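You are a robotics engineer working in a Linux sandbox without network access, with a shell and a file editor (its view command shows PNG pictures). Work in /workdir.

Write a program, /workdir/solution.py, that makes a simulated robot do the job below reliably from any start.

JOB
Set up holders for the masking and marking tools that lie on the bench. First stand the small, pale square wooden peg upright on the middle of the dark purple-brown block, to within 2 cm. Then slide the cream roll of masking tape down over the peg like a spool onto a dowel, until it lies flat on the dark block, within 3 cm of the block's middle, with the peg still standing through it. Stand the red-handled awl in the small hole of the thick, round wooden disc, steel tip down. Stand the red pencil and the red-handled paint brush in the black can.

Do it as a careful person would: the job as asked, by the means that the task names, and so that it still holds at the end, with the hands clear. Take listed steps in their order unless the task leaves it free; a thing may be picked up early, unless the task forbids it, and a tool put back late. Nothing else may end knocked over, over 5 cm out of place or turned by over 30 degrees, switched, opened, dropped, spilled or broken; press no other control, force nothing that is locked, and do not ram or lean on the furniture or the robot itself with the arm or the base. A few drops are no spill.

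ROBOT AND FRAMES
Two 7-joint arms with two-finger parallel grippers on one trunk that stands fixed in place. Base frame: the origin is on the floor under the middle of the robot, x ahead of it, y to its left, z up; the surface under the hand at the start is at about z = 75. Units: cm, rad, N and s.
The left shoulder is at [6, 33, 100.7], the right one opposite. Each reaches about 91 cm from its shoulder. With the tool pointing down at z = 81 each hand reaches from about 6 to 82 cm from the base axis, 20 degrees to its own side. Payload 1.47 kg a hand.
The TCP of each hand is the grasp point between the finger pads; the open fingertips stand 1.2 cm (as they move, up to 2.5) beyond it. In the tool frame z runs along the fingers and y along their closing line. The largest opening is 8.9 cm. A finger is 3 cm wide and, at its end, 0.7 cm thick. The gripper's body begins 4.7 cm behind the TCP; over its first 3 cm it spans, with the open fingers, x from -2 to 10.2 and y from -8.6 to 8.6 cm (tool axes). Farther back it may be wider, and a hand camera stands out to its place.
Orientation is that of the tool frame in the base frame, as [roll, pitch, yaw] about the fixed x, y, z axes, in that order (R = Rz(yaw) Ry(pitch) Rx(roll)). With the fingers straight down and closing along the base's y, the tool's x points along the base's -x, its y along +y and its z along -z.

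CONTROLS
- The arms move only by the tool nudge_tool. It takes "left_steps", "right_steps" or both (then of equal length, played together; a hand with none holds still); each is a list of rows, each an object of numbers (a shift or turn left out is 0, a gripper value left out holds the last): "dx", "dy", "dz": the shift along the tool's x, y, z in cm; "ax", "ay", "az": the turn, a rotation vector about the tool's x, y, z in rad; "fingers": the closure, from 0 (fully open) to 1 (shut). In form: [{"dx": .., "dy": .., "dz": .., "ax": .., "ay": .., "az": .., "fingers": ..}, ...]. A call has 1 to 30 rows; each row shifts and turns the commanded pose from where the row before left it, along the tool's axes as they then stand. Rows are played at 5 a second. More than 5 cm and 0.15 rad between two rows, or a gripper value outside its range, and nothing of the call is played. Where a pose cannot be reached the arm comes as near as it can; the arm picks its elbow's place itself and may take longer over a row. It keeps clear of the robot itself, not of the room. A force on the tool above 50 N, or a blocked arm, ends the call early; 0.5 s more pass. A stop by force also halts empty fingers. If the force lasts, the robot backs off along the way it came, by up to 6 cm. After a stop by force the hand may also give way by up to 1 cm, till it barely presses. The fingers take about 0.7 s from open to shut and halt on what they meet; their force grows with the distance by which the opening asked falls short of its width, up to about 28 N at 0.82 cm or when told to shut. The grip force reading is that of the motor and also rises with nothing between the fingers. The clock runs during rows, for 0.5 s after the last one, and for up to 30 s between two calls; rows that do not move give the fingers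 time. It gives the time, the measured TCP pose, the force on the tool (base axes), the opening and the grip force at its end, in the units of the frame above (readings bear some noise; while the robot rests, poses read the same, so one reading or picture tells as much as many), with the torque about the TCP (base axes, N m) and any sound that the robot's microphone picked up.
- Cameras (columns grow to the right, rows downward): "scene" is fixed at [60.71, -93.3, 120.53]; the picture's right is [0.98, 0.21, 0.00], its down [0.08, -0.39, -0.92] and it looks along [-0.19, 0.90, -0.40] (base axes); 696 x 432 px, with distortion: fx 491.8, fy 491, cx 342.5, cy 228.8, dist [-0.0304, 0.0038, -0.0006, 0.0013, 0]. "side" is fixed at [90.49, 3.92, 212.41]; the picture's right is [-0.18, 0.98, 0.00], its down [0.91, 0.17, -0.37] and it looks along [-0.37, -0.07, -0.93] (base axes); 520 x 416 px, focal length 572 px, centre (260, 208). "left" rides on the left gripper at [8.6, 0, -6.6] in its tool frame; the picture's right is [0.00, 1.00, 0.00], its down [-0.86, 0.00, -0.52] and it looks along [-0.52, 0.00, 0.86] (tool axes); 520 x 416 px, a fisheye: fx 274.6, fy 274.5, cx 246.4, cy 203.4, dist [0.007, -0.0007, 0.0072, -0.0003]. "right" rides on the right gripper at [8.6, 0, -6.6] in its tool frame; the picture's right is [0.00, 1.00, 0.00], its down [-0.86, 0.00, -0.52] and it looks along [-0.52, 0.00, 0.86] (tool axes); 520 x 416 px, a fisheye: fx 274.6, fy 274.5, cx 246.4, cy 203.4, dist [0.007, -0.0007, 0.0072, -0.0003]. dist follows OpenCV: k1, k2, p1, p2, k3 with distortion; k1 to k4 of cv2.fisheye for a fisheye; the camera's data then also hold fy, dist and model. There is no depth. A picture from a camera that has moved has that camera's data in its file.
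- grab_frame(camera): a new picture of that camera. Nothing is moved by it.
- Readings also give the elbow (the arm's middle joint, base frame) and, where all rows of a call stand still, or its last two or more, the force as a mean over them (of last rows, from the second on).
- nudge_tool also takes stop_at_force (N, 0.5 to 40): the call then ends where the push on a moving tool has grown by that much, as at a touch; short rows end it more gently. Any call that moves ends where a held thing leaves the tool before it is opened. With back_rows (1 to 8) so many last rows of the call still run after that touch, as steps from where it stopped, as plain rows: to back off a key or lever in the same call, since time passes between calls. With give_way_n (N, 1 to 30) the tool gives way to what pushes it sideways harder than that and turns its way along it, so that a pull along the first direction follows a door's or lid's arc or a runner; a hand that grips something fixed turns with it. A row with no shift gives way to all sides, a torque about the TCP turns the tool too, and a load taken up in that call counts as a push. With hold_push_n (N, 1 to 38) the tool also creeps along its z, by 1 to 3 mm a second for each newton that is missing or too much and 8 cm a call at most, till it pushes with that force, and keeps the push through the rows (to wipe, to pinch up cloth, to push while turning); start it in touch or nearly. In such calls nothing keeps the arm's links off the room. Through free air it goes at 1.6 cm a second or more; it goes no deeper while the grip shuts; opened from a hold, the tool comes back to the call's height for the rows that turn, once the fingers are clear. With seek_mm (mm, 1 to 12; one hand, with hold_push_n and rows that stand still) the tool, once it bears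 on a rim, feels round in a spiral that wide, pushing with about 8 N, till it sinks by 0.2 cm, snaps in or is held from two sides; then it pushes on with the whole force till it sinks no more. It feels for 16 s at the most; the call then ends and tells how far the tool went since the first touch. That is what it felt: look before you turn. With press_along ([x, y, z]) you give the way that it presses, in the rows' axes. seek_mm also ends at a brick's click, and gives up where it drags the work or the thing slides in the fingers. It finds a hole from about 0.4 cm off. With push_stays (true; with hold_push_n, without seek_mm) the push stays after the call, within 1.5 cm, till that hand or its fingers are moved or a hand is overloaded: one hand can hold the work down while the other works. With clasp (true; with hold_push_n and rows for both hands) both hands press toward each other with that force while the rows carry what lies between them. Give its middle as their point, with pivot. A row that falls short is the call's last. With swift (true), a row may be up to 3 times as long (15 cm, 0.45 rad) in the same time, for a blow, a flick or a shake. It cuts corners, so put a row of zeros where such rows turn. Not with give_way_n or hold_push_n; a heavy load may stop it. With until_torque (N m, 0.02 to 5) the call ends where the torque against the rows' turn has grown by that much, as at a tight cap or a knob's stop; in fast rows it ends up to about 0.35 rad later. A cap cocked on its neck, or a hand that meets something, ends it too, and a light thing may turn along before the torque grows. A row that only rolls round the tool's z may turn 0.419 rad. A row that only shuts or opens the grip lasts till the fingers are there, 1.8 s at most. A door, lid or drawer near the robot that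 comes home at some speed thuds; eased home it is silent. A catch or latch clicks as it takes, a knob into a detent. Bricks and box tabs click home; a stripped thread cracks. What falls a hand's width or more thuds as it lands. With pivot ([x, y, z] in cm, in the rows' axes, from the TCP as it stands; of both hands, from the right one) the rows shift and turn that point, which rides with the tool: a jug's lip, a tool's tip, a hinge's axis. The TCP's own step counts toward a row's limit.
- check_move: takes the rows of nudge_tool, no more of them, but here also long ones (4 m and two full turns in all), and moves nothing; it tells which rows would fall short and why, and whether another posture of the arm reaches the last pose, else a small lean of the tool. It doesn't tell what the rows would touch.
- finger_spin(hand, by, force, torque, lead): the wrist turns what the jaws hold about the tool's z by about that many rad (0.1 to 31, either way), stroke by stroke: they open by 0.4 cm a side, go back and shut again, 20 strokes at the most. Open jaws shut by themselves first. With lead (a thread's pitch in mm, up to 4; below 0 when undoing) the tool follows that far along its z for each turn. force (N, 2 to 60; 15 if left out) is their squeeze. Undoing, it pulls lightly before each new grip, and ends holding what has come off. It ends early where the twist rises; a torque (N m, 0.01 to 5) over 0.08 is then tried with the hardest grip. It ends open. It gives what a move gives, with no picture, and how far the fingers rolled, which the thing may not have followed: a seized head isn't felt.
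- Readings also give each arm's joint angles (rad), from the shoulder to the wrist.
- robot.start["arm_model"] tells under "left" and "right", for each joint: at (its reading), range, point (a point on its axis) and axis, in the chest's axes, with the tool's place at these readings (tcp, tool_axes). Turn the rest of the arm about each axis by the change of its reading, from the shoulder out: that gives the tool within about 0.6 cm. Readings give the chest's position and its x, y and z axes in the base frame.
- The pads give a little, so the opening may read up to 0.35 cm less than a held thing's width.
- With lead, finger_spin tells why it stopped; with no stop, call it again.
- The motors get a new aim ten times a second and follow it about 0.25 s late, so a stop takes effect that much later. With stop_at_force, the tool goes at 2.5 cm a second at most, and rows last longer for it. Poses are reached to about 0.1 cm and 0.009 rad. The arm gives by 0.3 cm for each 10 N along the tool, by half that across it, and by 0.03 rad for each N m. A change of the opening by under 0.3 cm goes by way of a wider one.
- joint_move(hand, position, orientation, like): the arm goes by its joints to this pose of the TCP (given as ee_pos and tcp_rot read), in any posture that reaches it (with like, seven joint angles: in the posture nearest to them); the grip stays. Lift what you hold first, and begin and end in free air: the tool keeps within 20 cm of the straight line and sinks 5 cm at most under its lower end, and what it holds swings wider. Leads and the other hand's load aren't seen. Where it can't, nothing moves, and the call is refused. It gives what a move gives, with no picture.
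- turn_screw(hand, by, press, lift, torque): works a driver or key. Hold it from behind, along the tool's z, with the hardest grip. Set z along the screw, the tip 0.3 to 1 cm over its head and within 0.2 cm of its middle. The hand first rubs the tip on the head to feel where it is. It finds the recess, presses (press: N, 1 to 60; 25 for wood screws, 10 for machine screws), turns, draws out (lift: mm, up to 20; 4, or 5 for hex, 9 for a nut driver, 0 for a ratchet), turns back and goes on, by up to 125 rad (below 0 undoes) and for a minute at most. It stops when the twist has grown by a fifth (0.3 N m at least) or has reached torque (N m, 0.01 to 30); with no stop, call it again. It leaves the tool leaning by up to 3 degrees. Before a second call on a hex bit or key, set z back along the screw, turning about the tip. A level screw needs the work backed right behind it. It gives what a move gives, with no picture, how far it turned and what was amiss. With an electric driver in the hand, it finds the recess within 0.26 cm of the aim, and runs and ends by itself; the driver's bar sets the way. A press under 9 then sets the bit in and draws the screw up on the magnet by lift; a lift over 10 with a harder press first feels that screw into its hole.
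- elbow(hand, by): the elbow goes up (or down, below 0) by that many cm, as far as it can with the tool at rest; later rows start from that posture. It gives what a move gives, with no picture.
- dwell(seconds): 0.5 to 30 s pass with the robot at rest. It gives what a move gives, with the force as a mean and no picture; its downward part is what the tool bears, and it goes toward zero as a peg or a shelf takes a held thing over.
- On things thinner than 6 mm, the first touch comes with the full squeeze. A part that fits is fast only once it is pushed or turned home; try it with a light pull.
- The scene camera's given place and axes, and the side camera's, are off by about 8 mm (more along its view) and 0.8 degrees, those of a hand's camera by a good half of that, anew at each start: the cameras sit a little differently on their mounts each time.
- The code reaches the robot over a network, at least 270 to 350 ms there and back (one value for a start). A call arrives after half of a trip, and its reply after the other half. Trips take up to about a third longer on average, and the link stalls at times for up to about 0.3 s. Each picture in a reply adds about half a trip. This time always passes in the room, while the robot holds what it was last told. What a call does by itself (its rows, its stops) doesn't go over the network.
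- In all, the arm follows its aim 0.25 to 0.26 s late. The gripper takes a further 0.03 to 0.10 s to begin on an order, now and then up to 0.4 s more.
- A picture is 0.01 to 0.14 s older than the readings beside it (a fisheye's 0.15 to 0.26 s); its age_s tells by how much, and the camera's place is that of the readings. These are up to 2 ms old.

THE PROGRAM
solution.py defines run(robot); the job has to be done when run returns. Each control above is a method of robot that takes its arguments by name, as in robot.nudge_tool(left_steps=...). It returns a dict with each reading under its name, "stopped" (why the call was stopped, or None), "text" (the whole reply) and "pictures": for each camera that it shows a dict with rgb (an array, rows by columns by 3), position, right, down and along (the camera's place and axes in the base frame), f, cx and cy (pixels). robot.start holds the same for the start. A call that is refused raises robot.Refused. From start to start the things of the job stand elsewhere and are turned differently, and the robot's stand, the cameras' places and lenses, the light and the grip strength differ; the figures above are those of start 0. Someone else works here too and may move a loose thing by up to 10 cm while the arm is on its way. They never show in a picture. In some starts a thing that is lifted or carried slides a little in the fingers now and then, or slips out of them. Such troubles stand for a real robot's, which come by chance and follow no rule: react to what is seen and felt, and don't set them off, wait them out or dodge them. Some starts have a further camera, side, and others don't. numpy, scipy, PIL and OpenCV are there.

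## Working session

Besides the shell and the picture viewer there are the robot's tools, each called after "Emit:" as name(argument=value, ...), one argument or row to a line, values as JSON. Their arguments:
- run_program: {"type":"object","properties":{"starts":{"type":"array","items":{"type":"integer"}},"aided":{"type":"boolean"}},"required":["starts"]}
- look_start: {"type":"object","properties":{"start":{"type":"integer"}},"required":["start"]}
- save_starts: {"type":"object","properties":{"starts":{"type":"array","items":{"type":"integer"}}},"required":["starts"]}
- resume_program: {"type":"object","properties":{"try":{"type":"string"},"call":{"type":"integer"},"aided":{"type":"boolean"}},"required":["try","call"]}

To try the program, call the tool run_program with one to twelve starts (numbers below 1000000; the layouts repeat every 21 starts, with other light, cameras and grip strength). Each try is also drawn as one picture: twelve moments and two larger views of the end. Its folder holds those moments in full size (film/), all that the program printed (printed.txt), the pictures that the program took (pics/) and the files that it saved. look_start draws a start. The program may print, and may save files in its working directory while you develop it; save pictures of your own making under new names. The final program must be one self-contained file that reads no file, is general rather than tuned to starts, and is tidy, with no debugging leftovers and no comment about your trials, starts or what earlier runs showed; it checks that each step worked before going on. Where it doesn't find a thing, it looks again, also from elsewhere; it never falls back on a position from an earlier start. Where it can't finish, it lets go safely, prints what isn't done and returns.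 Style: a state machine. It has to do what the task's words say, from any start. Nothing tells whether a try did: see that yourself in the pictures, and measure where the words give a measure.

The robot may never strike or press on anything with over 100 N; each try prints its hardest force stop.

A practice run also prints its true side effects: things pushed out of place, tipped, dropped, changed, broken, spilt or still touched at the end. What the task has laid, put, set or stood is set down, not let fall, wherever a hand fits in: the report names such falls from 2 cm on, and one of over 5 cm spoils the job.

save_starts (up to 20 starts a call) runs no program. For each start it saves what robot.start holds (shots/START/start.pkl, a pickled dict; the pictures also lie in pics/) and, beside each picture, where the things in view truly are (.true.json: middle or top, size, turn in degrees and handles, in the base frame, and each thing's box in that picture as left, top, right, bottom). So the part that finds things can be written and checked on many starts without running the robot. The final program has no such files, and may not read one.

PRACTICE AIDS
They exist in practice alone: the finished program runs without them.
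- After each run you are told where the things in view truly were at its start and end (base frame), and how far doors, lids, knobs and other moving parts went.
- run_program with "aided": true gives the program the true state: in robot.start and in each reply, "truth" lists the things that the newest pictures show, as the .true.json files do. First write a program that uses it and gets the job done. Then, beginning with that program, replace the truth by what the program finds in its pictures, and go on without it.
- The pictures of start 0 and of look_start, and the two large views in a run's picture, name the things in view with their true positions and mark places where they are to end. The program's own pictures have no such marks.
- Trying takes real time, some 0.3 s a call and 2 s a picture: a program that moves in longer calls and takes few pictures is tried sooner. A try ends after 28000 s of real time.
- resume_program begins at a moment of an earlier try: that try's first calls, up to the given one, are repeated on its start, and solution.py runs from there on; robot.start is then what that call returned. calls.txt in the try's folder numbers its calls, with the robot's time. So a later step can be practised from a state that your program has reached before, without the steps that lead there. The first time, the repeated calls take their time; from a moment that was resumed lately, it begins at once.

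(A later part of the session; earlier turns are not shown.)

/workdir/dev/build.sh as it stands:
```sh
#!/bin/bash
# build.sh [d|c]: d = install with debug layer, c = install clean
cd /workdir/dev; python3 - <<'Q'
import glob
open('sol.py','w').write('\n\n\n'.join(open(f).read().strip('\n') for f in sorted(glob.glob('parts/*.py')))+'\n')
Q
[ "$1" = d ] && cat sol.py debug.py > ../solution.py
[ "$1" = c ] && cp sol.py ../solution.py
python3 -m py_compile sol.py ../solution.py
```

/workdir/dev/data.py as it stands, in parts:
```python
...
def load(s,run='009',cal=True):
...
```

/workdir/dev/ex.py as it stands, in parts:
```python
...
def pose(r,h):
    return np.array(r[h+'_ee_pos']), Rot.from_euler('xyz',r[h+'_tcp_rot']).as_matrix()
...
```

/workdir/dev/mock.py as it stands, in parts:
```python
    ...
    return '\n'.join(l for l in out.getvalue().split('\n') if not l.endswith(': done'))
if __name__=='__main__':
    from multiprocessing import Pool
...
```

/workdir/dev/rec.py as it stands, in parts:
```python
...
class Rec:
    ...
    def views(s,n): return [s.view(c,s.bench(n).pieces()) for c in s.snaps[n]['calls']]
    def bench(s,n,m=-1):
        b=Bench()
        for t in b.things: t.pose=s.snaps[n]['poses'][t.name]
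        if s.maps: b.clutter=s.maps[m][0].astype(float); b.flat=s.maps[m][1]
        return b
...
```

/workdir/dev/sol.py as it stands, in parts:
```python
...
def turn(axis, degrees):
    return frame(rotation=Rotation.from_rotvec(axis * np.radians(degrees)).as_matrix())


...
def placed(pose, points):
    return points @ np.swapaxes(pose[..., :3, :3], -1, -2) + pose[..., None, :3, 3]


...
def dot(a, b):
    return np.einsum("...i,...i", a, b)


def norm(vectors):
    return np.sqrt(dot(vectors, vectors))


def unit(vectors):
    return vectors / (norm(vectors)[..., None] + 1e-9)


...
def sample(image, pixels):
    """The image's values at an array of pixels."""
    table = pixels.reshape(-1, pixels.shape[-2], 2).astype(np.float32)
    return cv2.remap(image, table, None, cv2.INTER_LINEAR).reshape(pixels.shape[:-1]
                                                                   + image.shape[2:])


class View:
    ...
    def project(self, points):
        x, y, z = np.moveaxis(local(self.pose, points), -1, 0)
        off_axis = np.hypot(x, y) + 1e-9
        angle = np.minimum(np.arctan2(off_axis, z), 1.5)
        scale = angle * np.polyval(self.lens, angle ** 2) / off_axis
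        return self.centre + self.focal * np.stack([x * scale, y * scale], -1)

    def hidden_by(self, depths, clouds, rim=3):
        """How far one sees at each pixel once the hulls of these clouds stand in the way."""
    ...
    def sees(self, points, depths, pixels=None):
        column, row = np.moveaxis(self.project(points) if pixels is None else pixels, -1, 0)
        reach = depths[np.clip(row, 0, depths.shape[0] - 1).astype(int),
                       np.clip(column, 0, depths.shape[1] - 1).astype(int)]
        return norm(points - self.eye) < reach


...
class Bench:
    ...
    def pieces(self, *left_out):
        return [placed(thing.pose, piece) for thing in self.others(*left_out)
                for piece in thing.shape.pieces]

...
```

Emit:
run_program(
  starts=[312,313,314,315,316,317,318,319,320,321],
  aided=true,
)

```text
start 312: the program ran to its end; ended at 1130 s after 493 calls; force stops 0; side effects: block under crown tipped; picture: runs/014_start312/film.png
truly, at the start (base frame, cm): upright wood block middle [49.8, 4.3, 78.9], turned 120.0 degrees; dark wood block middle [26.7, 0.0, 77.2], turned -86.0 degrees; masking tape middle [51.7, 20.6, 76.2], turned -88.0 degrees; red-handled awl middle [42.5, -2.0, 75.4], turned -90.0 degrees; bored round plinth middle [30.8, -14.6, 77.3], turned 103.0 degrees; pencil middle [47.8, -45.4, 75.4], turned -78.0 degrees; black can middle [43.1, -27.8, 81.0], turned -10.0 degrees; paint brush middle [25.7, -37.5, 75.7], turned -86.0 degrees; pale torso blank middle [71.4, 5.9, 78.2], turned 96.0 degrees; steel parts dish middle [69.0, -38.0, 77.1], turned -90.0 degrees; kitchen scale tare button middle [57.4, -66.5, 76.9], slid to -0.0 (shut 0.0, open 0.2); small torso blank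 middle [76.1, 21.1, 77.8], turned 74.0 degrees; kitchen scale middle [66.0, -61.0, 75.9], turned -90.0 degrees; wax tin lid middle [55.0, 38.0, 78.8], turned -90.0 degrees; curled puppet head middle [83.1, -35.0, 84.6], turned 10.0 degrees; sandpaper sheet middle [69.0, -13.0, 75.0]
truly, at the end (base frame, cm): upright wood block middle [26.6, 0.0, 83.4], turned -150.0 degrees; dark wood block middle [26.7, 0.0, 77.2], turned -86.0 degrees; masking tape middle [27.3, -0.4, 80.7], turned -114.0 degrees; red-handled awl middle [30.5, -15.2, 84.0], turned 130.0 degrees; bored round plinth middle [30.8, -14.6, 77.3], turned 103.0 degrees; pencil middle [43.6, -28.6, 82.5], turned 85.0 degrees; black can middle [43.1, -27.8, 81.0], turned -10.0 degrees; paint brush middle [39.8, -27.4, 84.1], turned 0.0 degrees; wax cake middle [54.0, 51.0, 75.9], turned -90.0 degrees; wax tin lid middle [55.0, 38.0, 78.8], turned -90.0 degrees; wax tin middle [55.0, 38.0, 77.0], turned -90.0 degrees; kitchen scale tare button middle [57.4, -66.5, 76.9], slid to -0.0 (shut 0.0, open 0.2)
truly, parts that move: kitchen scale tare button slides from 0 (shut) to 2 (open) mm: -0 at the start, -0 to -0 on the way, -0 at the end
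All done.

start 313: the program ran to its end; ended at 1070 s after 459 calls; force stops 0; side effects: none; picture: runs/014_start313/film.png
truly, at the start (base frame, cm): upright wood block middle [36.8, 1.3, 78.9], turned 36.0 degrees; dark wood block middle [29.7, 16.1, 77.2], turned -104.0 degrees; masking tape middle [40.0, 39.5, 76.2], turned -106.0 degrees; red-handled awl middle [42.5, -7.0, 75.4], turned -90.0 degrees; bored round plinth middle [30.2, -30.3, 77.3], turned 166.0 degrees; pencil middle [53.3, -27.8, 75.4], turned -138.0 degrees; black can middle [56.2, -13.3, 81.0], turned -89.0 degrees; paint brush middle [32.5, -51.5, 75.7], turned 175.0 degrees; wax tin lid middle [55.0, 33.0, 78.8], turned -90.0 degrees
truly, at the end (base frame, cm): upright wood block middle [29.1, 16.0, 83.4], turned -173.0 degrees; dark wood block middle [29.7, 16.1, 77.2], turned -104.0 degrees; masking tape middle [30.0, 15.7, 80.7], turned -122.0 degrees; red-handled awl middle [30.5, -30.4, 84.1], turned -168.0 degrees; bored round plinth middle [30.2, -30.3, 77.3], turned 166.0 degrees; pencil middle [54.1, -13.5, 82.8], turned -112.0 degrees; black can middle [56.2, -13.3, 81.0], turned -89.0 degrees; paint brush middle [56.6, -11.6, 83.2], turned -65.0 degrees; wax cake middle [54.0, 46.0, 75.9], turned -90.0 degrees; wax tin lid middle [55.0, 33.0, 78.8], turned -90.0 degrees; wax tin middle [55.0, 33.0, 77.0], turned -90.0 degrees
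truly, parts that move: kitchen scale tare button slides from 0 (shut) to 2 (open) mm: -0 at the start, -0 to -0 on the way, -0 at the end
Not done: stand the pencil in the can

start 314: the program ran to its end; ended at 851 s after 367 calls; force stops 0; side effects: block under crown tipped; picture: runs/014_start314/film.png
truly, at the start (base frame, cm): upright wood block middle [44.9, 23.6, 78.9], turned -121.0 degrees; dark wood block middle [25.3, 18.1, 77.2], turned -70.0 degrees; masking tape middle [27.8, 49.2, 76.2], turned -141.0 degrees; red-handled awl middle [42.5, 3.0, 75.4], turned -90.0 degrees; bored round plinth middle [25.8, -9.5, 77.3], turned 101.0 degrees; pencil middle [59.5, -30.2, 75.4], turned -89.0 degrees; black can middle [51.9, -5.8, 81.0], turned -111.0 degrees; paint brush middle [44.9, -44.1, 75.7], turned 90.0 degrees; wax tin lid middle [55.0, 43.0, 78.8], turned -90.0 degrees; wax tin middle [55.0, 43.0, 77.0], turned -90.0 degrees; small torso blank middle [76.1, 26.1, 77.8], turned 74.0 degrees; pale torso blank middle [71.4, 10.9, 78.2], turned 96.0 degrees; oil dish middle [69.0, 47.0, 77.1], turned -90.0 degrees; wax cake middle [54.0, 56.0, 75.9], turned -90.0 degrees
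truly, at the end (base frame, cm): upright wood block middle [25.4, 18.0, 83.4], turned 33.0 degrees; dark wood block middle [25.2, 17.9, 77.2], turned -67.0 degrees; masking tape middle [26.1, 18.2, 80.7], turned -84.0 degrees; red-handled awl middle [25.3, -10.1, 84.0], turned -71.0 degrees; bored round plinth middle [25.8, -9.5, 77.3], turned 101.0 degrees; pencil middle [54.1, -4.7, 82.9], turned -42.0 degrees; black can middle [51.9, -5.8, 81.0], turned -111.0 degrees; paint brush middle [52.3, -4.6, 82.9], turned -119.0 degrees; wax tin lid middle [55.0, 43.0, 78.8], turned -90.0 degrees; wax cake middle [54.0, 56.0, 75.9], turned -90.0 degrees; wax tin middle [55.0, 43.0, 77.0], turned -90.0 degrees; kitchen scale tare button middle [57.4, -61.5, 76.9], slid to -0.0 (shut 0.0, open 0.2)
truly, parts that move: kitchen scale tare button slides from 0 (shut) to 2 (open) mm: -0 at the start, -0 to -0 on the way, -0 at the end
All done.

start 315: the program ran to its end; ended at 1052 s after 452 calls; force stops 0; side effects: none; picture: runs/014_start315/film.png
truly, at the start (base frame, cm): upright wood block middle [59.3, 13.4, 78.9], turned -116.0 degrees; dark wood block middle [47.6, 1.3, 77.2], turned 97.0 degrees; masking tape middle [40.6, 25.9, 76.2], turned 87.0 degrees; red-handled awl middle [52.5, -7.0, 75.4], turned -90.0 degrees; bored round plinth middle [36.3, -20.7, 77.3], turned 36.0 degrees; pencil middle [64.9, -34.9, 75.4], turned 87.0 degrees; black can middle [59.0, -16.3, 81.0], turned 25.0 degrees; paint brush middle [52.9, -37.1, 75.7], turned -139.0 degrees
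truly, at the end (base frame, cm): upright wood block middle [47.7, 1.3, 83.4], turned 118.0 degrees; dark wood block middle [47.6, 1.3, 77.2], turned 97.0 degrees; masking tape middle [47.4, 2.1, 80.7], turned -112.0 degrees; red-handled awl middle [36.6, -20.3, 84.1], turned -47.0 degrees; bored round plinth middle [36.3, -20.7, 77.3], turned 36.0 degrees; pencil middle [59.0, -17.8, 82.6], turned 146.0 degrees; black can middle [59.1, -16.2, 81.0], turned 26.0 degrees; paint brush middle [59.8, -13.5, 83.8], turned -80.0 degrees
truly, parts that move: kitchen scale tare button slides from 0 (shut) to 2 (open) mm: -0 at the start, -0 to -0 on the way, -0 at the end
Not done: stand the pencil in the can

start 316: the program ran to its end; ended at 1181 s after 484 calls; force stops 0; side effects: block under crown tipped; masking tape was dropped, not set down; picture: runs/014_start316/film.png
truly, at the start (base frame, cm): upright wood block middle [47.7, 1.6, 78.9], turned -165.0 degrees; dark wood block middle [34.6, 3.6, 77.2], turned 108.0 degrees; masking tape middle [42.9, 26.3, 76.2], turned 125.0 degrees; red-handled awl middle [47.5, -7.0, 75.4], turned -90.0 degrees; bored round plinth middle [33.0, -28.1, 77.3], turned 160.0 degrees; pencil middle [70.5, -29.3, 75.4], turned -165.0 degrees; black can middle [52.4, -16.2, 81.0], turned 2.0 degrees; paint brush middle [54.2, -33.0, 75.7], turned 59.0 degrees
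truly, at the end (base frame, cm): upright wood block middle [34.2, 3.5, 83.4], turned 3.0 degrees; dark wood block middle [34.6, 3.6, 77.2], turned 108.0 degrees; masking tape middle [35.3, 4.8, 85.1], turned 172.0 degrees; red-handled awl middle [32.9, -28.0, 84.1], turned -113.0 degrees; bored round plinth middle [33.0, -28.1, 77.3], turned 160.0 degrees; pencil middle [52.1, -15.5, 82.5], turned -69.0 degrees; black can middle [52.4, -16.2, 81.0], turned 2.0 degrees; paint brush middle [50.7, -19.3, 84.2], turned 64.0 degrees; wax cake middle [59.0, 46.0, 75.9], turned -90.0 degrees
truly, parts that move: kitchen scale tare button slides from 0 (shut) to 2 (open) mm: -0 at the start, -0 to -0 on the way, -0 at the end
Not done: stand the peg on the block; slide the tape over the peg

start 317: the program ran to its end; ended at 816 s after 348 calls; force stops 0; side effects: masking tape was dropped, not set down; picture: runs/014_start317/film.png
truly, at the start (base frame, cm): upright wood block middle [56.6, 34.6, 78.9], turned 118.0 degrees; dark wood block middle [38.5, 7.0, 77.2], turned -160.0 degrees; masking tape middle [63.0, 15.0, 76.2], turned -132.0 degrees; red-handled awl middle [52.5, -2.0, 75.4], turned -90.0 degrees; bored round plinth middle [44.4, -19.0, 77.3], turned -58.0 degrees; pencil middle [61.1, -34.5, 75.4], turned 153.0 degrees; black can middle [59.6, -10.9, 81.0], turned -10.0 degrees; paint brush middle [37.7, -46.3, 75.7], turned 35.0 degrees
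truly, at the end (base frame, cm): upright wood block middle [38.8, 7.0, 83.4], turned 12.0 degrees; dark wood block middle [38.5, 7.0, 77.2], turned -160.0 degrees; masking tape middle [39.7, 7.1, 80.7], turned -143.0 degrees; red-handled awl middle [44.4, -18.7, 84.1], turned -42.0 degrees; bored round plinth middle [44.4, -19.1, 77.3], turned -58.0 degrees; pencil middle [61.6, -12.3, 83.0], turned 93.0 degrees; black can middle [59.7, -10.9, 81.0], turned -11.0 degrees; paint brush middle [60.7, -11.2, 83.0], turned 162.0 degrees
truly, parts that move: kitchen scale tare button slides from 0 (shut) to 2 (open) mm: -0 at the start, -0 to -0 on the way, -0 at the end
All done.

start 318: the program ran to its end; ended at 1146 s after 474 calls; force stops 0; side effects: block under crown tipped; block under crown on the floor; block under crown was dropped, not set down; picture: runs/014_start318/film.png
truly, at the start (base frame, cm): upright wood block middle [52.6, 4.1, 78.9], turned 111.0 degrees; dark wood block middle [35.2, 0.2, 77.2], turned -166.0 degrees; masking tape middle [38.0, 15.4, 76.2], turned 26.0 degrees; red-handled awl middle [47.5, -7.0, 75.4], turned -90.0 degrees; bored round plinth middle [45.6, -24.4, 77.3], turned -152.0 degrees; pencil middle [62.3, -46.6, 75.4], turned -67.0 degrees; black can middle [59.9, -17.5, 81.0], turned 5.0 degrees; paint brush middle [50.4, -43.9, 75.7], turned -82.0 degrees
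truly, at the end (base frame, cm): upright wood block middle [32.3, -27.9, 1.9], turned 138.0 degrees; dark wood block middle [35.2, 0.2, 77.2], turned -167.0 degrees; masking tape middle [38.0, 15.4, 76.2], turned 26.0 degrees; red-handled awl middle [46.6, -17.2, 75.4], turned -122.0 degrees; bored round plinth middle [45.6, -24.4, 77.3], turned -151.0 degrees; pencil middle [39.3, -18.5, 76.0], turned 52.0 degrees; black can middle [59.9, -17.5, 81.0], turned 5.0 degrees; paint brush middle [60.3, -15.2, 83.5], turned -82.0 degrees; wax cake middle [59.0, 46.0, 75.9], turned -90.0 degrees
truly, parts that move: kitchen scale tare button slides from 0 (shut) to 2 (open) mm: -0 at the start, -0 to -0 on the way, -0 at the end
Not done: stand the peg on the block; slide the tape over the peg; stand the awl in the disc; stand the pencil in the can

start 319: the program ran to its end; ended at 890 s after 368 calls; force stops 0; side effects: block under crown tipped; picture: runs/014_start319/film.png
truly, at the start (base frame, cm): upright wood block middle [45.1, -6.5, 78.9], turned -66.0 degrees; dark wood block middle [26.5, 5.8, 77.2], turned 150.0 degrees; masking tape middle [29.1, 22.3, 76.2], turned -158.0 degrees; red-handled awl middle [42.5, -2.0, 75.4], turned -90.0 degrees; bored round plinth middle [32.0, -10.9, 77.3], turned -77.0 degrees; pencil middle [61.9, -14.1, 75.4], turned 87.0 degrees; black can middle [46.4, -18.8, 81.0], turned -126.0 degrees; paint brush middle [43.6, -39.8, 75.7], turned 146.0 degrees
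truly, at the end (base frame, cm): upright wood block middle [25.9, 5.2, 83.4], turned -168.0 degrees; dark wood block middle [26.5, 5.8, 77.2], turned 150.0 degrees; masking tape middle [25.7, 6.1, 80.7], turned -65.0 degrees; red-handled awl middle [31.6, -11.5, 84.0], turned -104.0 degrees; bored round plinth middle [32.0, -10.9, 77.3], turned -76.0 degrees; pencil middle [48.1, -19.4, 82.6], turned 90.0 degrees; black can middle [46.6, -18.6, 81.0], turned -127.0 degrees; paint brush middle [47.2, -19.0, 83.1], turned 148.0 degrees; wax cake middle [54.0, 51.0, 75.9], turned -90.0 degrees; wax tin lid middle [55.0, 38.0, 78.8], turned -90.0 degrees; wax tin middle [55.0, 38.0, 77.0], turned -90.0 degrees; kitchen scale tare button middle [57.4, -66.5, 76.9], slid to -0.0 (shut 0.0, open 0.2)
truly, parts that move: kitchen scale tare button slides from 0 (shut) to 2 (open) mm: -0 at the start, -0 to -0 on the way, -0 at the end
All done.

start 320: the program ran to its end; ended at 947 s after 420 calls; force stops 0; side effects: block under crown tipped; masking tape was dropped, not set down; block under crown was dropped, not set down; picture: runs/014_start320/film.png
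truly, at the start (base frame, cm): upright wood block middle [57.2, 29.8, 78.9], turned -133.0 degrees; dark wood block middle [38.0, -14.5, 77.2], turned -91.0 degrees; masking tape middle [40.5, 21.1, 76.2], turned 171.0 degrees; red-handled awl middle [52.5, -2.0, 75.4], turned -90.0 degrees; bored round plinth middle [53.5, -16.8, 77.3], turned 50.0 degrees; pencil middle [58.8, -40.0, 75.4], turned -84.0 degrees; black can middle [57.9, 6.7, 81.0], turned 22.0 degrees; paint brush middle [44.5, -45.6, 75.7], turned -145.0 degrees
truly, at the end (base frame, cm): upright wood block middle [37.9, -14.8, 83.4], turned 138.0 degrees; dark wood block middle [37.9, -14.5, 77.2], turned -90.0 degrees; masking tape middle [37.2, -14.0, 80.7], turned 137.0 degrees; red-handled awl middle [53.6, -17.3, 84.1], turned 150.0 degrees; bored round plinth middle [53.5, -16.8, 77.3], turned 50.0 degrees; pencil middle [57.4, 7.4, 82.5], turned -59.0 degrees; black can middle [58.1, 6.9, 81.0], turned 22.0 degrees; paint brush middle [61.1, 8.3, 84.1], turned -157.0 degrees
truly, parts that move: kitchen scale tare button slides from 0 (shut) to 2 (open) mm: -0 at the start, -0 to -0 on the way, -0 at the end
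All done.

start 321: the program ran to its end; ended at 1140 s after 470 calls; force stops 0; side effects: block under crown tipped; block under crown was dropped, not set down; oil brush was dropped, not set down; picture: runs/014_start321/film.png
truly, at the start (base frame, cm): upright wood block middle [65.5, 6.4, 78.9], turned -32.0 degrees; dark wood block middle [42.1, 16.2, 77.2], turned 145.0 degrees; masking tape middle [48.0, 36.1, 76.2], turned 36.0 degrees; red-handled awl middle [52.5, -2.0, 75.4], turned -90.0 degrees; bored round plinth middle [37.6, -30.1, 77.3], turned 95.0 degrees; pencil middle [66.4, -20.7, 75.4], turned -177.0 degrees; black can middle [65.4, -10.9, 81.0], turned -5.0 degrees; paint brush middle [53.7, -32.8, 75.7], turned -125.0 degrees
truly, at the end (base frame, cm): upright wood block middle [47.8, 10.6, 77.0], turned -31.0 degrees; dark wood block middle [42.1, 16.2, 77.2], turned 145.0 degrees; masking tape middle [48.0, 36.1, 76.2], turned 36.0 degrees; red-handled awl middle [18.4, -14.5, 5.0], turned -149.0 degrees; bored round plinth middle [37.6, -30.1, 77.3], turned 95.0 degrees; pencil middle [65.1, -10.2, 82.5], turned -93.0 degrees; black can middle [65.4, -10.9, 81.0], turned -5.0 degrees; paint brush middle [82.5, -15.2, 75.7], turned 180.0 degrees
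truly, parts that move: kitchen scale tare button slides from 0 (shut) to 2 (open) mm: -0 at the start, -0 to -0 on the way, -0 at the end
Not done: stand the peg on the block; slide the tape over the peg; stand the awl in the disc; stand the brush in the can
```

```bash
cd /workdir; bash dev/build.sh d; for s in 313 315 316 318 321; do echo "### $s"; grep -E "INJECT|PRINT|plan " runs/014_start$s/log.txt | sed 's/PRINT //; s/ the / /g' | grep -v ": x$" | cut -c1-95 | awk '{k=$3$4$5$6$7$8; if(k!=p)print; p=k}' | grep -v "plan stand\|plan slide" | head -32; done
```

```text
### 313
[49 111s] INJECT peg u 0.72 [33.1, 11.7, 92.2] bottom 87.8
[92 205s] stand peg on block: done
[106 242s] INJECT tape u 0.83 [32.3, 19.7, 93.2] bottom 91.8
[120 270s] stand peg on block: done
[153 342s] slide tape over peg: done
[165 370s] INJECT awl u 0.55 [30.6, -18.4, 86.6] bottom 80.9
[214 469s] stand awl in disc: done
[230 514s] INJECT pencil u 0.71 [55.2, -13.7, 98.6] bottom 92.3
[283 639s] The pencil is not to be seen.
[405 940s] INJECT brush u 0.49 [44.9, -36.2, 92.0] bottom 87.9
[445 1035s] stand brush in can: done
[451 1049s] slide tape over peg: done
[458 1065s] stand awl in disc: done
[459 1069s] Not done: stand pencil in can
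### 315
[50 110s] INJECT peg u 0.84 [50.4, 3.7, 91.3] bottom 87.0
[92 204s] stand peg on block: done
[92 204s]  plan set awl aside: left hold 3.0 cost 11.6 open 2.0 z [0.0, 0.1, -0.99] room 0.5
[105 240s] INJECT awl u 0.49 [57.1, 0.3, 85.9] bottom 85.5
[116 263s] stand peg on block: done
[128 294s] INJECT tape u 0.80 [48.7, 8.5, 92.9] bottom 91.6
[141 318s] stand peg on block: done
[173 385s] slide tape over peg: done
[210 465s] stand awl in disc: done
[223 496s] INJECT pencil u 0.99 [58.9, -17.0, 101.5] bottom 93.4
[279 617s] The pencil is not to be seen.
[401 924s] INJECT brush u 0.78 [56.0, -19.9, 95.8] bottom 88.3
[440 1020s] stand brush in can: done
[445 1032s] slide tape over peg: done
[451 1047s] stand awl in disc: done
[452 1051s] Not done: stand pencil in can
### 316
[50 114s] INJECT peg u 1.00 [35.5, 3.8, 90.7] bottom 86.4
[94 220s] stand peg on block: done
[109 257s] INJECT tape u 0.97 [34.9, 4.6, 94.4] bottom 93.1
[166 364s] The tape is not to be seen.
[288 667s] INJECT awl u 0.64 [42.2, -22.5, 91.8] bottom 86.5
[329 755s] stand awl in disc: done
[344 796s] INJECT pencil u 0.33 [63.1, -19.4, 92.8] bottom 89.8
[361 832s] GRASP: pencil is not between fingers
[402 932s] stand pencil in can: done
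[417 980s] INJECT brush u 0.85 [56.8, -24.1, 99.0] bottom 90.4
[431 1011s] stand pencil in can: done
[465 1103s] stand brush in can: done
[477 1150s] stand peg on block: not done
[483 1176s] stand awl in disc: done
[484 1181s] Not done: stand peg on block; slide tape over peg
### 318
[49 110s] INJECT peg u 0.97 [35.3, 1.3, 90.9] bottom 86.5
[105 231s] The peg is not to be seen.
[227 545s] INJECT awl u 0.96 [45.1, -23.1, 92.3] bottom 84.8
[243 582s] GRASP: awl is not between fingers
[266 634s] ALIGN: awl has slid in fingers
[295 692s] stand awl in disc: not done
[299 705s] APPROACH: awl is not where it was
[304 716s] stand awl in disc: not done
[324 763s] ALIGN: awl has slid in fingers
[355 820s] stand awl in disc: not done
[362 842s] GRASP: fingers met something at awl
[373 871s] GRASP: fingers met something at awl
[381 894s] APPROACH: pencil is not where it was
[403 977s] INJECT brush u 0.33 [51.2, -35.2, 89.3] bottom 85.5
[411 990s]  plan set brush aside: right hold 4.9 cost 10.0 open 5.8 z [0.0, 0.0, -1.0] room 1.2
[473 1140s] stand brush in can: done
[474 1146s] Not done: stand peg on block; slide tape over peg; stand awl in disc; stand pencil 
### 321
[51 117s] INJECT peg u 0.74 [49.7, 13.8, 93.7] bottom 89.3
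[60 134s] There seems to be no way to stand peg on block.
[183 423s] INJECT awl u 0.61 [48.0, -20.3, 91.0] bottom 85.8
[210 474s] ALIGN: awl has slid in fingers
[235 529s] LOWER: awl stopped 4.1 cm over its place
[258 583s] LOWER: awl stopped 3.3 cm over its place
[265 592s] ALIGN: awl has slid in fingers
[285 644s] stand awl in disc: not done
[288 660s] APPROACH: awl is not where it was
[292 669s] stand awl in disc: not done
[298 686s] APPROACH: awl is not where it was
[307 719s] stand awl in disc: not done
[353 834s] GRASP: awl is not between fingers
[369 879s] GRASP: pencil is not between fingers
[376 892s]  plan set pencil aside: right hold 1.2 cost 11.9 open 2.6 z [0.0, 0.0, -1.0] room 0.
[390 935s] INJECT pencil u 0.79 [45.0, -19.0, 85.4] bottom 84.9
[405 970s] APPROACH: pencil is not where it was
[443 1066s] stand pencil in can: done
[455 1104s] INJECT brush u 0.67 [69.6, -16.9, 97.4] bottom 89.6
[469 1131s] stand pencil in can: done
[469 1131s] There seems to be no way to stand brush in can.
[470 1140s] Not done: stand peg on block; slide tape over peg; stand awl in disc; stand brush i
```

```bash
cd /workdir/runs; echo 318; grep -E "INJECT awl|#[0-9]+ (search|locate|grip|follow) (awl|pencil)|SETBACK|plan " 014_start318/log.txt | awk -F'[][ ]' '$2>=227 && $2<=383' | grep -v "False" | sed 's/moved \[[^]]*\] [0-9.]*deg//' | cut -c1-185 | head -48
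```

```text
318
[227 545s] INJECT awl u 0.96 [45.1, -23.1, 92.3] bottom 84.8
[229 548s] !! SETBACK x
[235 559s]  #66 locate awl 0.0 []  at [45.12, -23.07, 92.35] x[0.02, -0.04, -1.0] | true+0 err [1.22, -3.37, 12.55] yaw -164.0 tilt 127
[235 559s]  #68 search awl True (0.51, [0.58, 0.78, 0.78])  at [44.46, -20.46, 79.71] x[0.52, -0.86, -0.04] | true+0 err [0.56, -0.76, -0.09] yaw -164.0 tilt 127
[235 559s]  plan stand the awl in the disc: right hold 1.0 cost 3.3 open 2.8 z [-0.02, 0.03, -1.0] room 2.3
[238 569s]  #69 follow awl True [0.74]  at [44.2, -20.24, 79.71] x[0.42, -0.91, -0.04] | true+0 err [0.3, -0.54, -0.09] yaw -164.0 tilt 127
[240 575s]  #70 follow awl True [0.7]  at [44.02, -19.88, 79.71] x[0.4, -0.92, -0.04] | true+0 err [0.12, -0.18, -0.09] yaw -164.0 tilt 127
[243 582s] !! SETBACK the awl is not between the fingers
[249 594s]  #71 locate awl 0.0 []  at [44.02, -19.88, 79.71] x[0.4, -0.92, -0.04] | true+0 err [0.12, -0.18, -0.09] yaw -164.0 tilt 127
[249 594s]  #72 search awl True (0.47, [0.55, 0.61, 0.79])  at [62.76, -47.69, 75.5] x[0.38, -0.92, 0.0] | true+0 err [18.86, -27.99, -4.3] yaw -164.0 tilt 127
[249 594s]  plan stand the awl in the disc: right hold 0.9 cost 4.3 open 2.8 z [0.0, 0.0, -1.0] room 1.0
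[252 603s]  #73 follow awl True [0.74]  at [62.87, -47.71, 75.5] x[0.37, -0.93, 0.0] | true+0 err [18.97, -28.01, -4.3] yaw -164.0 tilt 127
[254 609s]  #74 follow awl True [0.72]  at [62.93, -47.72, 75.5] x[0.37, -0.93, 0.0] | true+0 err [19.03, -28.02, -4.3] yaw -164.0 tilt 127
[266 634s]  #75 grip awl True [0.42, 0.47, 0.39]  at [45.64, -24.3, 88.41] x[0.01, -0.01, -1.0] | true+0 err [1.74, -4.6, 8.61] yaw -164.0 tilt 127
[266 634s] !! SETBACK the awl has slid in the fingers
[273 648s]  #76 grip awl True [0.45, 0.48, 0.47]  at [45.74, -24.55, 92.95] x[0.0, 0.0, -1.0] | true+0 err [1.84, -4.85, 13.15] yaw -164.0 tilt 127
[276 654s]  #78 grip awl True [0.53, 0.51, 0.54]  at [45.71, -23.73, 87.7] x[0.02, 0.06, -1.0] | true+0 err [1.81, -4.03, 7.9] yaw -164.0 tilt 127
[279 658s]  #80 grip awl True [0.54, 0.5, 0.52]  at [46.5, -24.04, 87.99] x[0.02, 0.0, -1.0] | true+0 err [2.6, -4.34, 8.19] yaw -164.0 tilt 127
[282 663s]  #83 grip awl True [0.57, 0.57, 0.56]  at [46.36, -23.65, 87.79] x[0.0, 0.01, -1.0] | true+0 err [2.46, -3.95, 7.99] yaw -164.0 tilt 127
[286 672s]  #86 grip awl True [0.64, 0.65, 0.65]  at [46.2, -23.77, 82.95] x[0.0, -0.02, -1.0] | true+0 err [2.3, -4.57, 3.45] yaw -161.0 tilt 124
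[295 692s]  #89 locate awl 0.0 [0.09]  at [46.2, -23.77, 82.95] x[0.0, -0.02, -1.0] | true+0 err [2.1, -4.67, 3.55] yaw -160.0 tilt 123
[295 692s]  #90 search awl True (0.57, [0.57, 0.59, 0.71])  at [32.82, -15.23, 75.5] x[-0.86, -0.51, 0.0] | true+0 err [-11.28, 3.87, -3.9] yaw -160.0 tilt 123
[295 692s]  plan stand the awl in the disc: right hold 1.0 cost 4.0 open 2.8 z [0.0, 0.0, -1.0] room 3.3
[299 705s]  #93 search awl True (0.6, [0.6, 0.6, 0.85])  at [38.74, -11.91, 75.5] x[0.88, 0.47, 0.0] | true+0 err [-5.36, 7.19, -3.9] yaw -160.0 tilt 123
[299 705s]  #94 follow awl True (0.48, [0.6, 0.6, 0.85])  at [38.74, -11.91, 75.5] x[0.88, 0.47, 0.0] | true+0 err [-5.36, 7.19, -3.9] yaw -160.0 tilt 123
[299 705s] !! SETBACK the awl is not where it was
[304 716s]  #97 locate awl 0.0 [0.05]  at [38.74, -11.91, 75.5] x[0.88, 0.47, 0.0] | true+0 err [-5.36, 7.19, -3.9] yaw -160.0 tilt 123
[304 716s]  #98 search awl True (0.66, [0.56, 0.61, 0.66])  at [38.72, -11.89, 75.5] x[0.89, 0.46, 0.0] | true+0 err [-5.38, 7.21, -3.9] yaw -160.0 tilt 123
[304 716s]  plan stand the awl in the disc: left hold 2.8 cost 5.9 open 2.0 z [0.0, 0.0, -1.0] room 4.0
[310 734s]  #99 follow awl True [0.69]  at [38.81, -11.96, 75.5] x[0.88, 0.47, 0.0] | true+0 err [-5.29, 7.14, -3.9] yaw -160.0 tilt 123
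[312 741s]  #100 follow awl True [0.65]  at [38.84, -11.94, 75.5] x[0.88, 0.47, 0.0] | true+0 err [-5.26, 7.16, -3.9] yaw -160.0 tilt 123
[324 763s]  #101 grip awl True [0.3, 0.5, 0.49]  at [45.57, -24.23, 90.1] x[0.01, 0.05, -1.0] | true+0 err [1.47, -5.13, 10.7] yaw -160.0 tilt 123
[324 763s] !! SETBACK the awl has slid in the fingers
[330 775s]  #102 grip awl True [0.55, 0.57, 0.54]  at [45.51, -24.21, 92.69] x[-0.01, -0.01, -1.0] | true+0 err [1.41, -5.11, 13.29] yaw -160.0 tilt 123
[333 780s]  #105 grip awl True [0.52, 0.54, 0.53]  at [45.65, -24.49, 87.82] x[0.0, -0.01, -1.0] | true+0 err [1.55, -5.39, 8.42] yaw -160.0 tilt 123
[336 784s]  #108 grip awl True [0.55, 0.52, 0.55]  at [45.66, -24.26, 87.72] x[0.0, 0.0, -1.0] | true+0 err [1.56, -5.16, 8.32] yaw -160.0 tilt 123
[339 788s]  #111 grip awl True [0.55, 0.51, 0.54]  at [45.35, -24.31, 87.81] x[0.0, 0.01, -1.0] | true+0 err [1.25, -5.21, 8.41] yaw -160.0 tilt 123
[342 792s]  #114 grip awl True [0.5, 0.52, 0.49]  at [45.63, -24.53, 87.65] x[0.0, -0.01, -1.0] | true+0 err [1.53, -5.43, 8.25] yaw -160.0 tilt 123
[345 797s]  #117 grip awl True [0.56, 0.56, 0.53]  at [45.59, -24.29, 87.82] x[0.0, 0.01, -1.0] | true+0 err [1.49, -5.19, 8.42] yaw -160.0 tilt 123
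[355 820s]  #121 locate awl 0.0 [0.0]  at [45.66, -24.33, 84.79] x[0.0, 0.0, -1.0] | true+0 err [-0.94, -7.13, 9.39] yaw -123.0 tilt 89
[355 820s]  #122 search awl True (0.5, [0.52, 0.55, 0.68])  at [46.45, -17.04, 75.5] x[0.84, -0.54, 0.0] | true+0 err [-0.15, 0.16, 0.1] yaw -123.0 tilt 89
[355 820s]  plan stand the awl in the disc: right hold 1.2 cost 4.0 open 2.8 z [0.0, 0.0, -1.0] room 2.3
[359 832s]  #123 follow awl True [0.76]  at [46.62, -17.07, 75.5] x[0.84, -0.54, 0.0] | true+0 err [0.02, 0.13, 0.1] yaw -123.0 tilt 89
[361 839s]  #126 follow awl True [0.76]  at [46.58, -17.08, 75.5] x[0.84, -0.54, 0.0] | true+0 err [-0.02, 0.12, 0.1] yaw -123.0 tilt 89
[362 842s] !! SETBACK the fingers met something at the awl
[367 852s]  #127 locate awl 0.0 []  at [46.58, -17.08, 75.5] x[0.84, -0.54, 0.0] | true+0 err [-0.02, 0.12, 0.1] yaw -123.0 tilt 89
[367 852s]  #128 search awl True (0.71, [0.52, 0.68, 0.71])  at [46.62, -17.08, 75.5] x[0.84, -0.54, 0.0] | true+0 err [0.02, 0.12, 0.1] yaw -123.0 tilt 89
[367 852s]  plan stand the awl in the disc: right hold 2.4 cost 4.8 open 2.0 z [0.0, 0.0, -1.0] room 2.4
```

```bash
cd /workdir/runs; awk -F'[][ ]' '($2>=240 && $2<=243)||($2>=361&&$2<=362)' 014_start318/log.txt | grep -E "nudge" | cut -c1-130; echo 321;  grep -E "INJECT awl|#[0-9]+ (search|grip|follow) (awl)|SETBACK" 014_start321/log.txt | awk -F'[][ ]' '$2>=183 && $2<=237' | grep -v "False" | sed 's/moved \[[^]]*\] [0-9.]*deg//' | cut -c1-165 | head -14; cd ../dev; cat ov.py; python3 ov.py 014_start318 70 126
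```

```text
[241 578s]    nudge right 7 {'stop_at_force': 4} p [42.09, -15.45, 82.24] F [-0.1, 0.9, 0.2] w 2.81    
[242 580s]    nudge right 8 {'stop_at_force': 2.5} p [42.09, -15.6, 81.69] F [-0.7, 0.4, 0.2] w 2.81    
[243 582s]    nudge right 1  p [42.09, -15.6, 81.7] F [-0.1, 0.6, 0.4] w 0.0    
[362 842s]    nudge right 7 {'stop_at_force': 4} p [42.57, -14.49, 79.18] F [0.0, 0.2, 1.3] w 2.79  STOP stopped in row 6 (right h
321
[183 423s] INJECT awl u 0.61 [48.0, -20.3, 91.0] bottom 85.8
[185 425s] !! SETBACK x
[192 435s]  #46 search awl True (0.68, [0.51, 0.57, 0.68])  at [66.54, -20.37, 75.5] x[0.99, 0.11, 0.0] | true+0 err [48.14, -5.87, 70.5] yaw -149.0 tilt 89
[197 448s]  #47 follow awl True [0.67]  at [66.6, -20.47, 75.5] x[0.99, 0.11, 0.0] | true+0 err [48.2, -5.97, 70.5] yaw -149.0 tilt 89
[199 454s]  #48 follow awl True [0.57]  at [66.56, -20.43, 75.5] x[1.0, 0.06, 0.0] | true+0 err [48.16, -5.93, 70.5] yaw -149.0 tilt 89
[210 474s]  #49 grip awl True [0.29, 0.34, 0.4]  at [36.88, -30.38, 90.64] x[-0.03, 0.0, -1.0] | true+0 err [18.48, -15.88, 85.64] yaw -149.0 tilt 89
[210 474s] !! SETBACK the awl has slid in the fingers
[217 492s]  #50 grip awl True [0.49, 0.48, 0.48]  at [37.95, -29.42, 92.83] x[0.05, 0.05, -1.0] | true+0 err [19.55, -14.92, 87.83] yaw -149.0 tilt 89
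[220 498s]  #52 grip awl True [0.47, 0.49, 0.51]  at [37.39, -30.04, 89.79] x[-0.02, -0.01, -1.0] | true+0 err [18.99, -15.54, 84.79] yaw -149.0 tilt 89
[220 498s] !! SETBACK the awl has slid in the fingers
[228 516s]  #53 grip awl True [0.44, 0.3, 0.35]  at [37.44, -30.2, 92.57] x[-0.01, 0.0, -1.0] | true+0 err [19.04, -15.7, 87.57] yaw -149.0 tilt 89
[231 521s]  #55 grip awl True [0.24, 0.3, 0.34]  at [36.85, -30.39, 88.1] x[-0.07, -0.06, -1.0] | true+0 err [18.45, -15.89, 83.1] yaw -149.0 tilt 89
[234 524s]  #57 grip awl True [0.31, 0.38, 0.29]  at [36.98, -30.93, 88.06] x[0.01, 0.01, -1.0] | true+0 err [18.58, -16.43, 83.06] yaw -149.0 tilt 89
[235 529s] !! SETBACK the awl stopped 4.1 cm over its place
import sys,glob,cv2,numpy as np
# ov.py RUN n n n ... -> /tmp/m.png
ims=[]
for a in sys.argv[1:]:
    if '_' in a: run=glob.glob('/workdir/runs/'+a)[0]; continue
    f=glob.glob(f'{run}/ov/{int(a):03d}_*')[0]; im=cv2.imread(f)
    for k in range(0,im.shape[1],520):
        t=im[:,k:k+520].copy(); cv2.putText(t,run[-6:]+' '+f.split('/')[-1][:-4],(4,18),0,.55,(0,255,255),2); ims.append(t)
c=min(3,len(ims)) if len(ims)!=4 else 2
while len(ims)%c: ims.append(ims[0]*0)
m=np.vstack([np.hstack(ims[i:i+c]) for i in range(0,len(ims),c)])
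if m.shape[1]>1300: m=cv2.resize(m,None,fx=.8,fy=.8,interpolation=cv2.INTER_AREA)
cv2.imwrite('/tmp/m.png',m)
```

View /tmp/m.png

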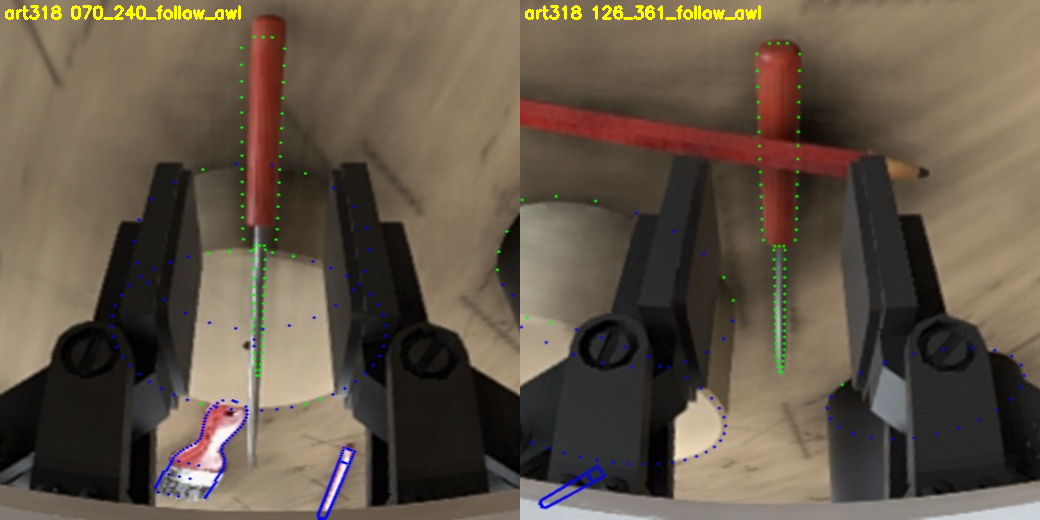

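```bash
cd /workdir/dev; cat > t_faces.py <<'Q'
from rec import *
def faces(views,pose,half,others):
    out=[]
    for axis,sign in product(range(3),(1,-1)):
        n,u,v=np.roll(np.eye(3),-axis,0); n=n*sign
        if axis==1: u,v=v,u
        g=(n+np.linspace(-1,1,60)[None,:,None]*u*sign*(-1 if axis==1 else 1)+np.linspace(1,-1,110 if axis<2 else 60)[:,None,None]*v)*half
        P=placed(pose,g); N=pose[:3,:3]@n
        best=max(views,key=lambda w:dot(unit(w.eye-P.mean((0,1))),N)/norm(w.eye-P.mean((0,1)))*w.sees(P,w.hidden_by(w.depths,others)).mean())
        im=np.exp(sample(best.logs,best.project(P)))-10
        if dot(unit(best.eye-P.mean((0,1))),N)<.15: im*=0
        im=np.clip((im/max(im.mean(),1)-1)*230+128,0,255)
        out.append(np.pad(im,((0,112-len(im)),(0,3),(0,0))))
    return np.hstack(out)
rows=[]
for name in sys.argv[1:]:
    R=Rec(name); ns=[n for n,s in R.snaps.items() if s['name']=='peg']
    first=ns[0]; fol=[n for n in ns if R.snaps[n]['tag']=='follow'][:2]
    b=R.bench(fol[-1]); V=R.views(first)+R.views(fol[0])+R.views(fol[1])
    r=[faces(V,b['peg'].pose,b['peg'].shape.half,b.pieces(b['peg']))]
    aft=[n for n in ns if R.snaps[n]['tag']=='search' and n>fol[-1]][0]; f2=[n for n in ns if R.snaps[n]['tag']=='follow' and n>aft][:2]
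    b=R.bench(f2[-1]); V=R.views(aft)+R.views(f2[0])+R.views(f2[1])
    r.append(faces(V,b['peg'].pose,b['peg'].shape.half,b.pieces(b['peg'])))
    rows.append(np.hstack(r))
cv2.imwrite('/tmp/m.png',cv2.resize(np.vstack(rows).astype(np.uint8)[...,::-1],None,fx=1.6,fy=1.6))
Q
python3 t_faces.py 014_start312 014_start314 014_start315 014_start319; grep -h "search peg True" ../runs/014_start*/log.txt | sed 's/moved \[[^]]*\] [0-9.]*deg//' | grep -v "#[1-9] " | cut -c1-175 | head -14
```

```text
[57 126s]  #12 search peg True (0.25, [0.36, 0.54, 0.56])  at [55.47, -4.57, 76.9] x[0.0, 0.0, -1.0] z[-0.5, 0.87, 0.0] | true+0 err [-0.03, -0.07, 0.0] yaw 119.0 tilt 90
[80 184s]  #16 search peg True (0.28, [0.39, 0.49, 0.5])  at [41.7, 3.47, 76.9] x[-0.23, -0.97, 0.0] z[-0.97, 0.23, 0.0] | true+0 err [-0.1, -0.03, 0.0] yaw -74.0 tilt 90
[59 129s]  #12 search peg True (0.39, [0.47, 0.63, 0.65])  at [44.91, 17.35, 76.9] x[0.0, 0.0, -1.0] z[-0.73, 0.69, 0.0] | true+0 err [0.01, 0.15, 0.0] yaw 118.0 tilt 90
[61 143s]  #12 search peg True (0.53, [0.36, 0.45, 0.53])  at [33.35, 26.75, 78.9] x[0.84, 0.54, 0.0] z[0.0, 0.0, 1.0] | true+0 err [-0.05, 0.05, 0.0] yaw 33.0 tilt 180
[59 126s]  #12 search peg True (0.18, [0.33, 0.55, 0.57])  at [65.28, -0.09, 76.9] x[-0.74, 0.67, 0.0] z[0.67, 0.74, 0.0] | true+0 err [0.08, 0.11, -0.1] yaw -42.0 tilt 90
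[63 143s]  #15 search peg True (0.07, [0.19, 0.44, 0.45])  at [42.59, -19.69, 76.9] x[-0.98, 0.19, 0.0] z[0.19, 0.98, 0.0] | true+0 err [-0.31, 0.11, 0.0] yaw -13.0 tilt 90
[58 131s]  #12 search peg True (0.23, [0.41, 0.48, 0.5])  at [50.38, 1.31, 76.9] x[0.0, 0.0, -1.0] z[-0.98, 0.19, 0.0] | true+0 err [-0.12, 0.01, 0.0] yaw -176.0 tilt 90
[56 126s]  #12 search peg True (0.33, [0.44, 0.52, 0.52])  at [41.07, -3.48, 76.9] x[-1.0, 0.06, 0.0] z[0.06, 1.0, 0.0] | true+0 err [0.17, -0.18, -0.6] yaw 100.0 tilt 98
[62 128s]  #12 search peg True (0.26, [0.36, 0.51, 0.52])  at [54.13, -1.44, 76.9] x[-0.5, 0.87, 0.0] z[0.87, 0.5, 0.0] | true+0 err [0.23, -0.14, -0.4] yaw 121.0 tilt 89
[60 134s]  #12 search peg True (0.55, [0.53, 0.55, 0.55])  at [47.68, 10.66, 76.9] x[-0.86, 0.51, 0.0] z[0.51, 0.86, 0.0] | true+0 err [-0.12, 0.06, -0.1] yaw -31.0 tilt 90
[98 198s]  #19 search peg True (0.2, [0.41, 0.54, 0.56])  at [47.69, 10.71, 76.9] x[-0.86, 0.51, 0.0] z[0.51, 0.86, 0.0] | true+0 err [-0.11, 0.11, -0.1] yaw -31.0 tilt 90
[134 281s]  #29 search peg True (0.21, [0.39, 0.57, 0.6])  at [47.7, 10.69, 76.9] x[-0.86, 0.51, 0.0] z[0.51, 0.86, 0.0] | true+0 err [-0.1, 0.09, -0.1] yaw -31.0 tilt 90
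[170 365s]  #39 search peg True (0.2, [0.38, 0.57, 0.6])  at [47.68, 10.68, 76.9] x[-0.86, 0.51, 0.0] z[0.51, 0.86, 0.0] | true+0 err [-0.12, 0.08, -0.1] yaw -31.0 tilt 90
[345 786s]  #111 search peg True (0.19, [0.4, 0.52, 0.54])  at [47.71, 10.69, 76.9] x[-0.86, 0.5, 0.0] z[0.5, 0.86, 0.0] | true+0 err [-0.09, 0.09, -0.1] yaw -31.0 tilt 90
```

View /tmp/m.png

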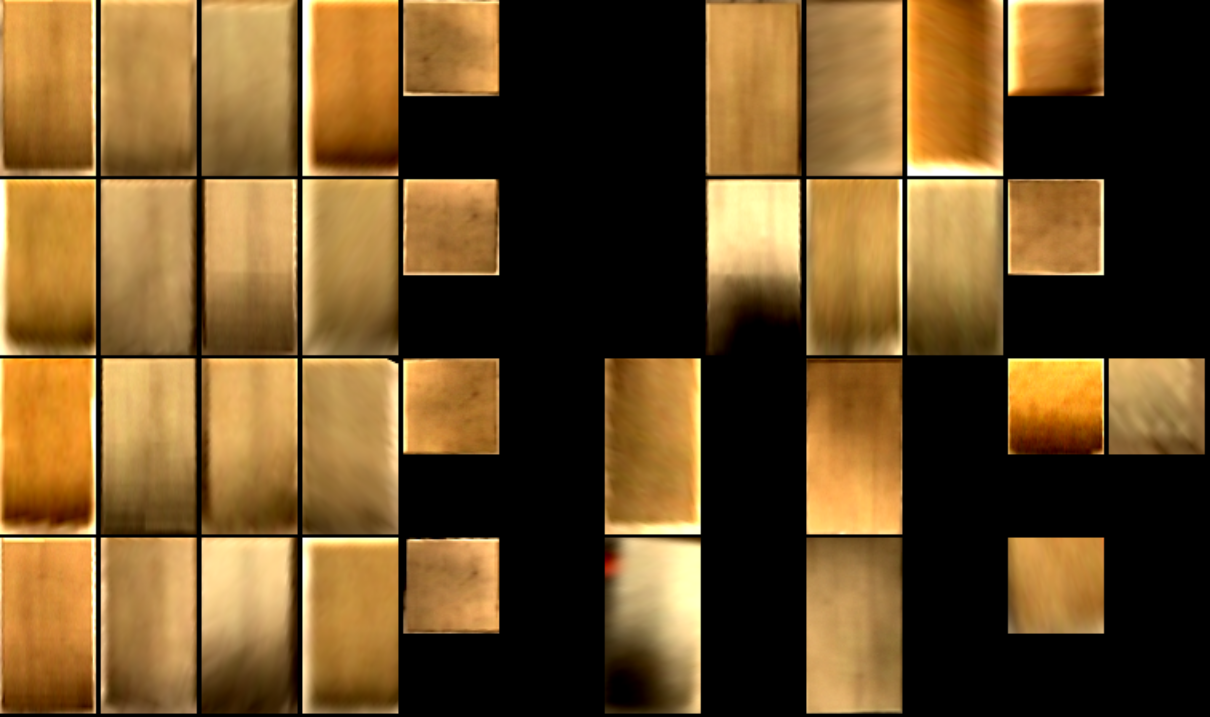

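```bash
cd /workdir/dev; cat > t_grain.py <<'Q'
from rec import *
import os
def patches(views,pose,half,others):
    out=[]
    for view in views:
        depths=view.hidden_by(view.depths,others)
        for q in range(4):
            u,v=np.meshgrid(np.linspace(-.8,.8,33),np.linspace(-.8,.8,33))
            g=(np.stack([0*u+1,u,v],-1)@turn(Z,90*q)[:3,:3].T)*half
            P=placed(pose,g); N=(pose@turn(Z,90*q))[:3,0]; s=view.eye-P.mean((0,1))
            facing=dot(unit(s),N)
            if facing>.15 and norm(s)<50:
                across=(pose@turn(Z,90*q))[:3,1]; px=view.project(P)
                out.append(dict(im=sample(view.tones,px)[...,0],seen=view.sees(P,depths),facing=facing,d=norm(s),q=q,w=norm(px[16,0]-px[16,-1]),h=norm(px[0,16]-px[-1,16])))
    return out
def get(name):
    f=f'/tmp/g_{name}.pkl'
    if os.path.exists(f): return pickle.load(open(f,'rb'))
    R=Rec(name); out=[]
    for n,s in R.snaps.items():
        if s['name']=='peg' and s['poses']['peg'] is not None and (s['before'] is None or not np.allclose(s['before'],s['poses']['peg'])):
            b=R.bench(n); p=b['peg']
            out.append((n,s['tag'],s['calls'],p.pose,s['truth'].get('peg'),patches(R.views(n),p.pose,p.shape.half,b.pieces(p))))
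            if len(out)>=12: break
    pickle.dump(out,open(f,'wb')); return out
if __name__=='__main__':
    from multiprocessing import Pool
    names=[d.split('/')[-1] for d in sorted(glob.glob('/workdir/runs/01[34]_start*'))]
    with Pool(2) as p: D=p.map(get,names)
    rows=[]
    for d in D[:12]:
        ps=sorted([p for e in d for p in e[-1] if p['seen'].mean()>.7 and p['facing']>.35],key=lambda p:-p['w']*p['facing'])[:20]
        ims=[np.pad(np.clip(128+1500*(p['im']-ndimage.gaussian_filter(p['im'],(0,5),mode='nearest')),0,255)[::-1],1) for p in ps]+[np.zeros((35,35))]*(20-len(ps))
        rows.append(np.hstack(ims))
    cv2.imwrite('/tmp/m.png',cv2.resize(np.vstack(rows).astype(np.uint8),None,fx=1.7,fy=1.7))
Q
OMP_NUM_THREADS=1 python3 t_grain.py
```

```text
(no output)
```

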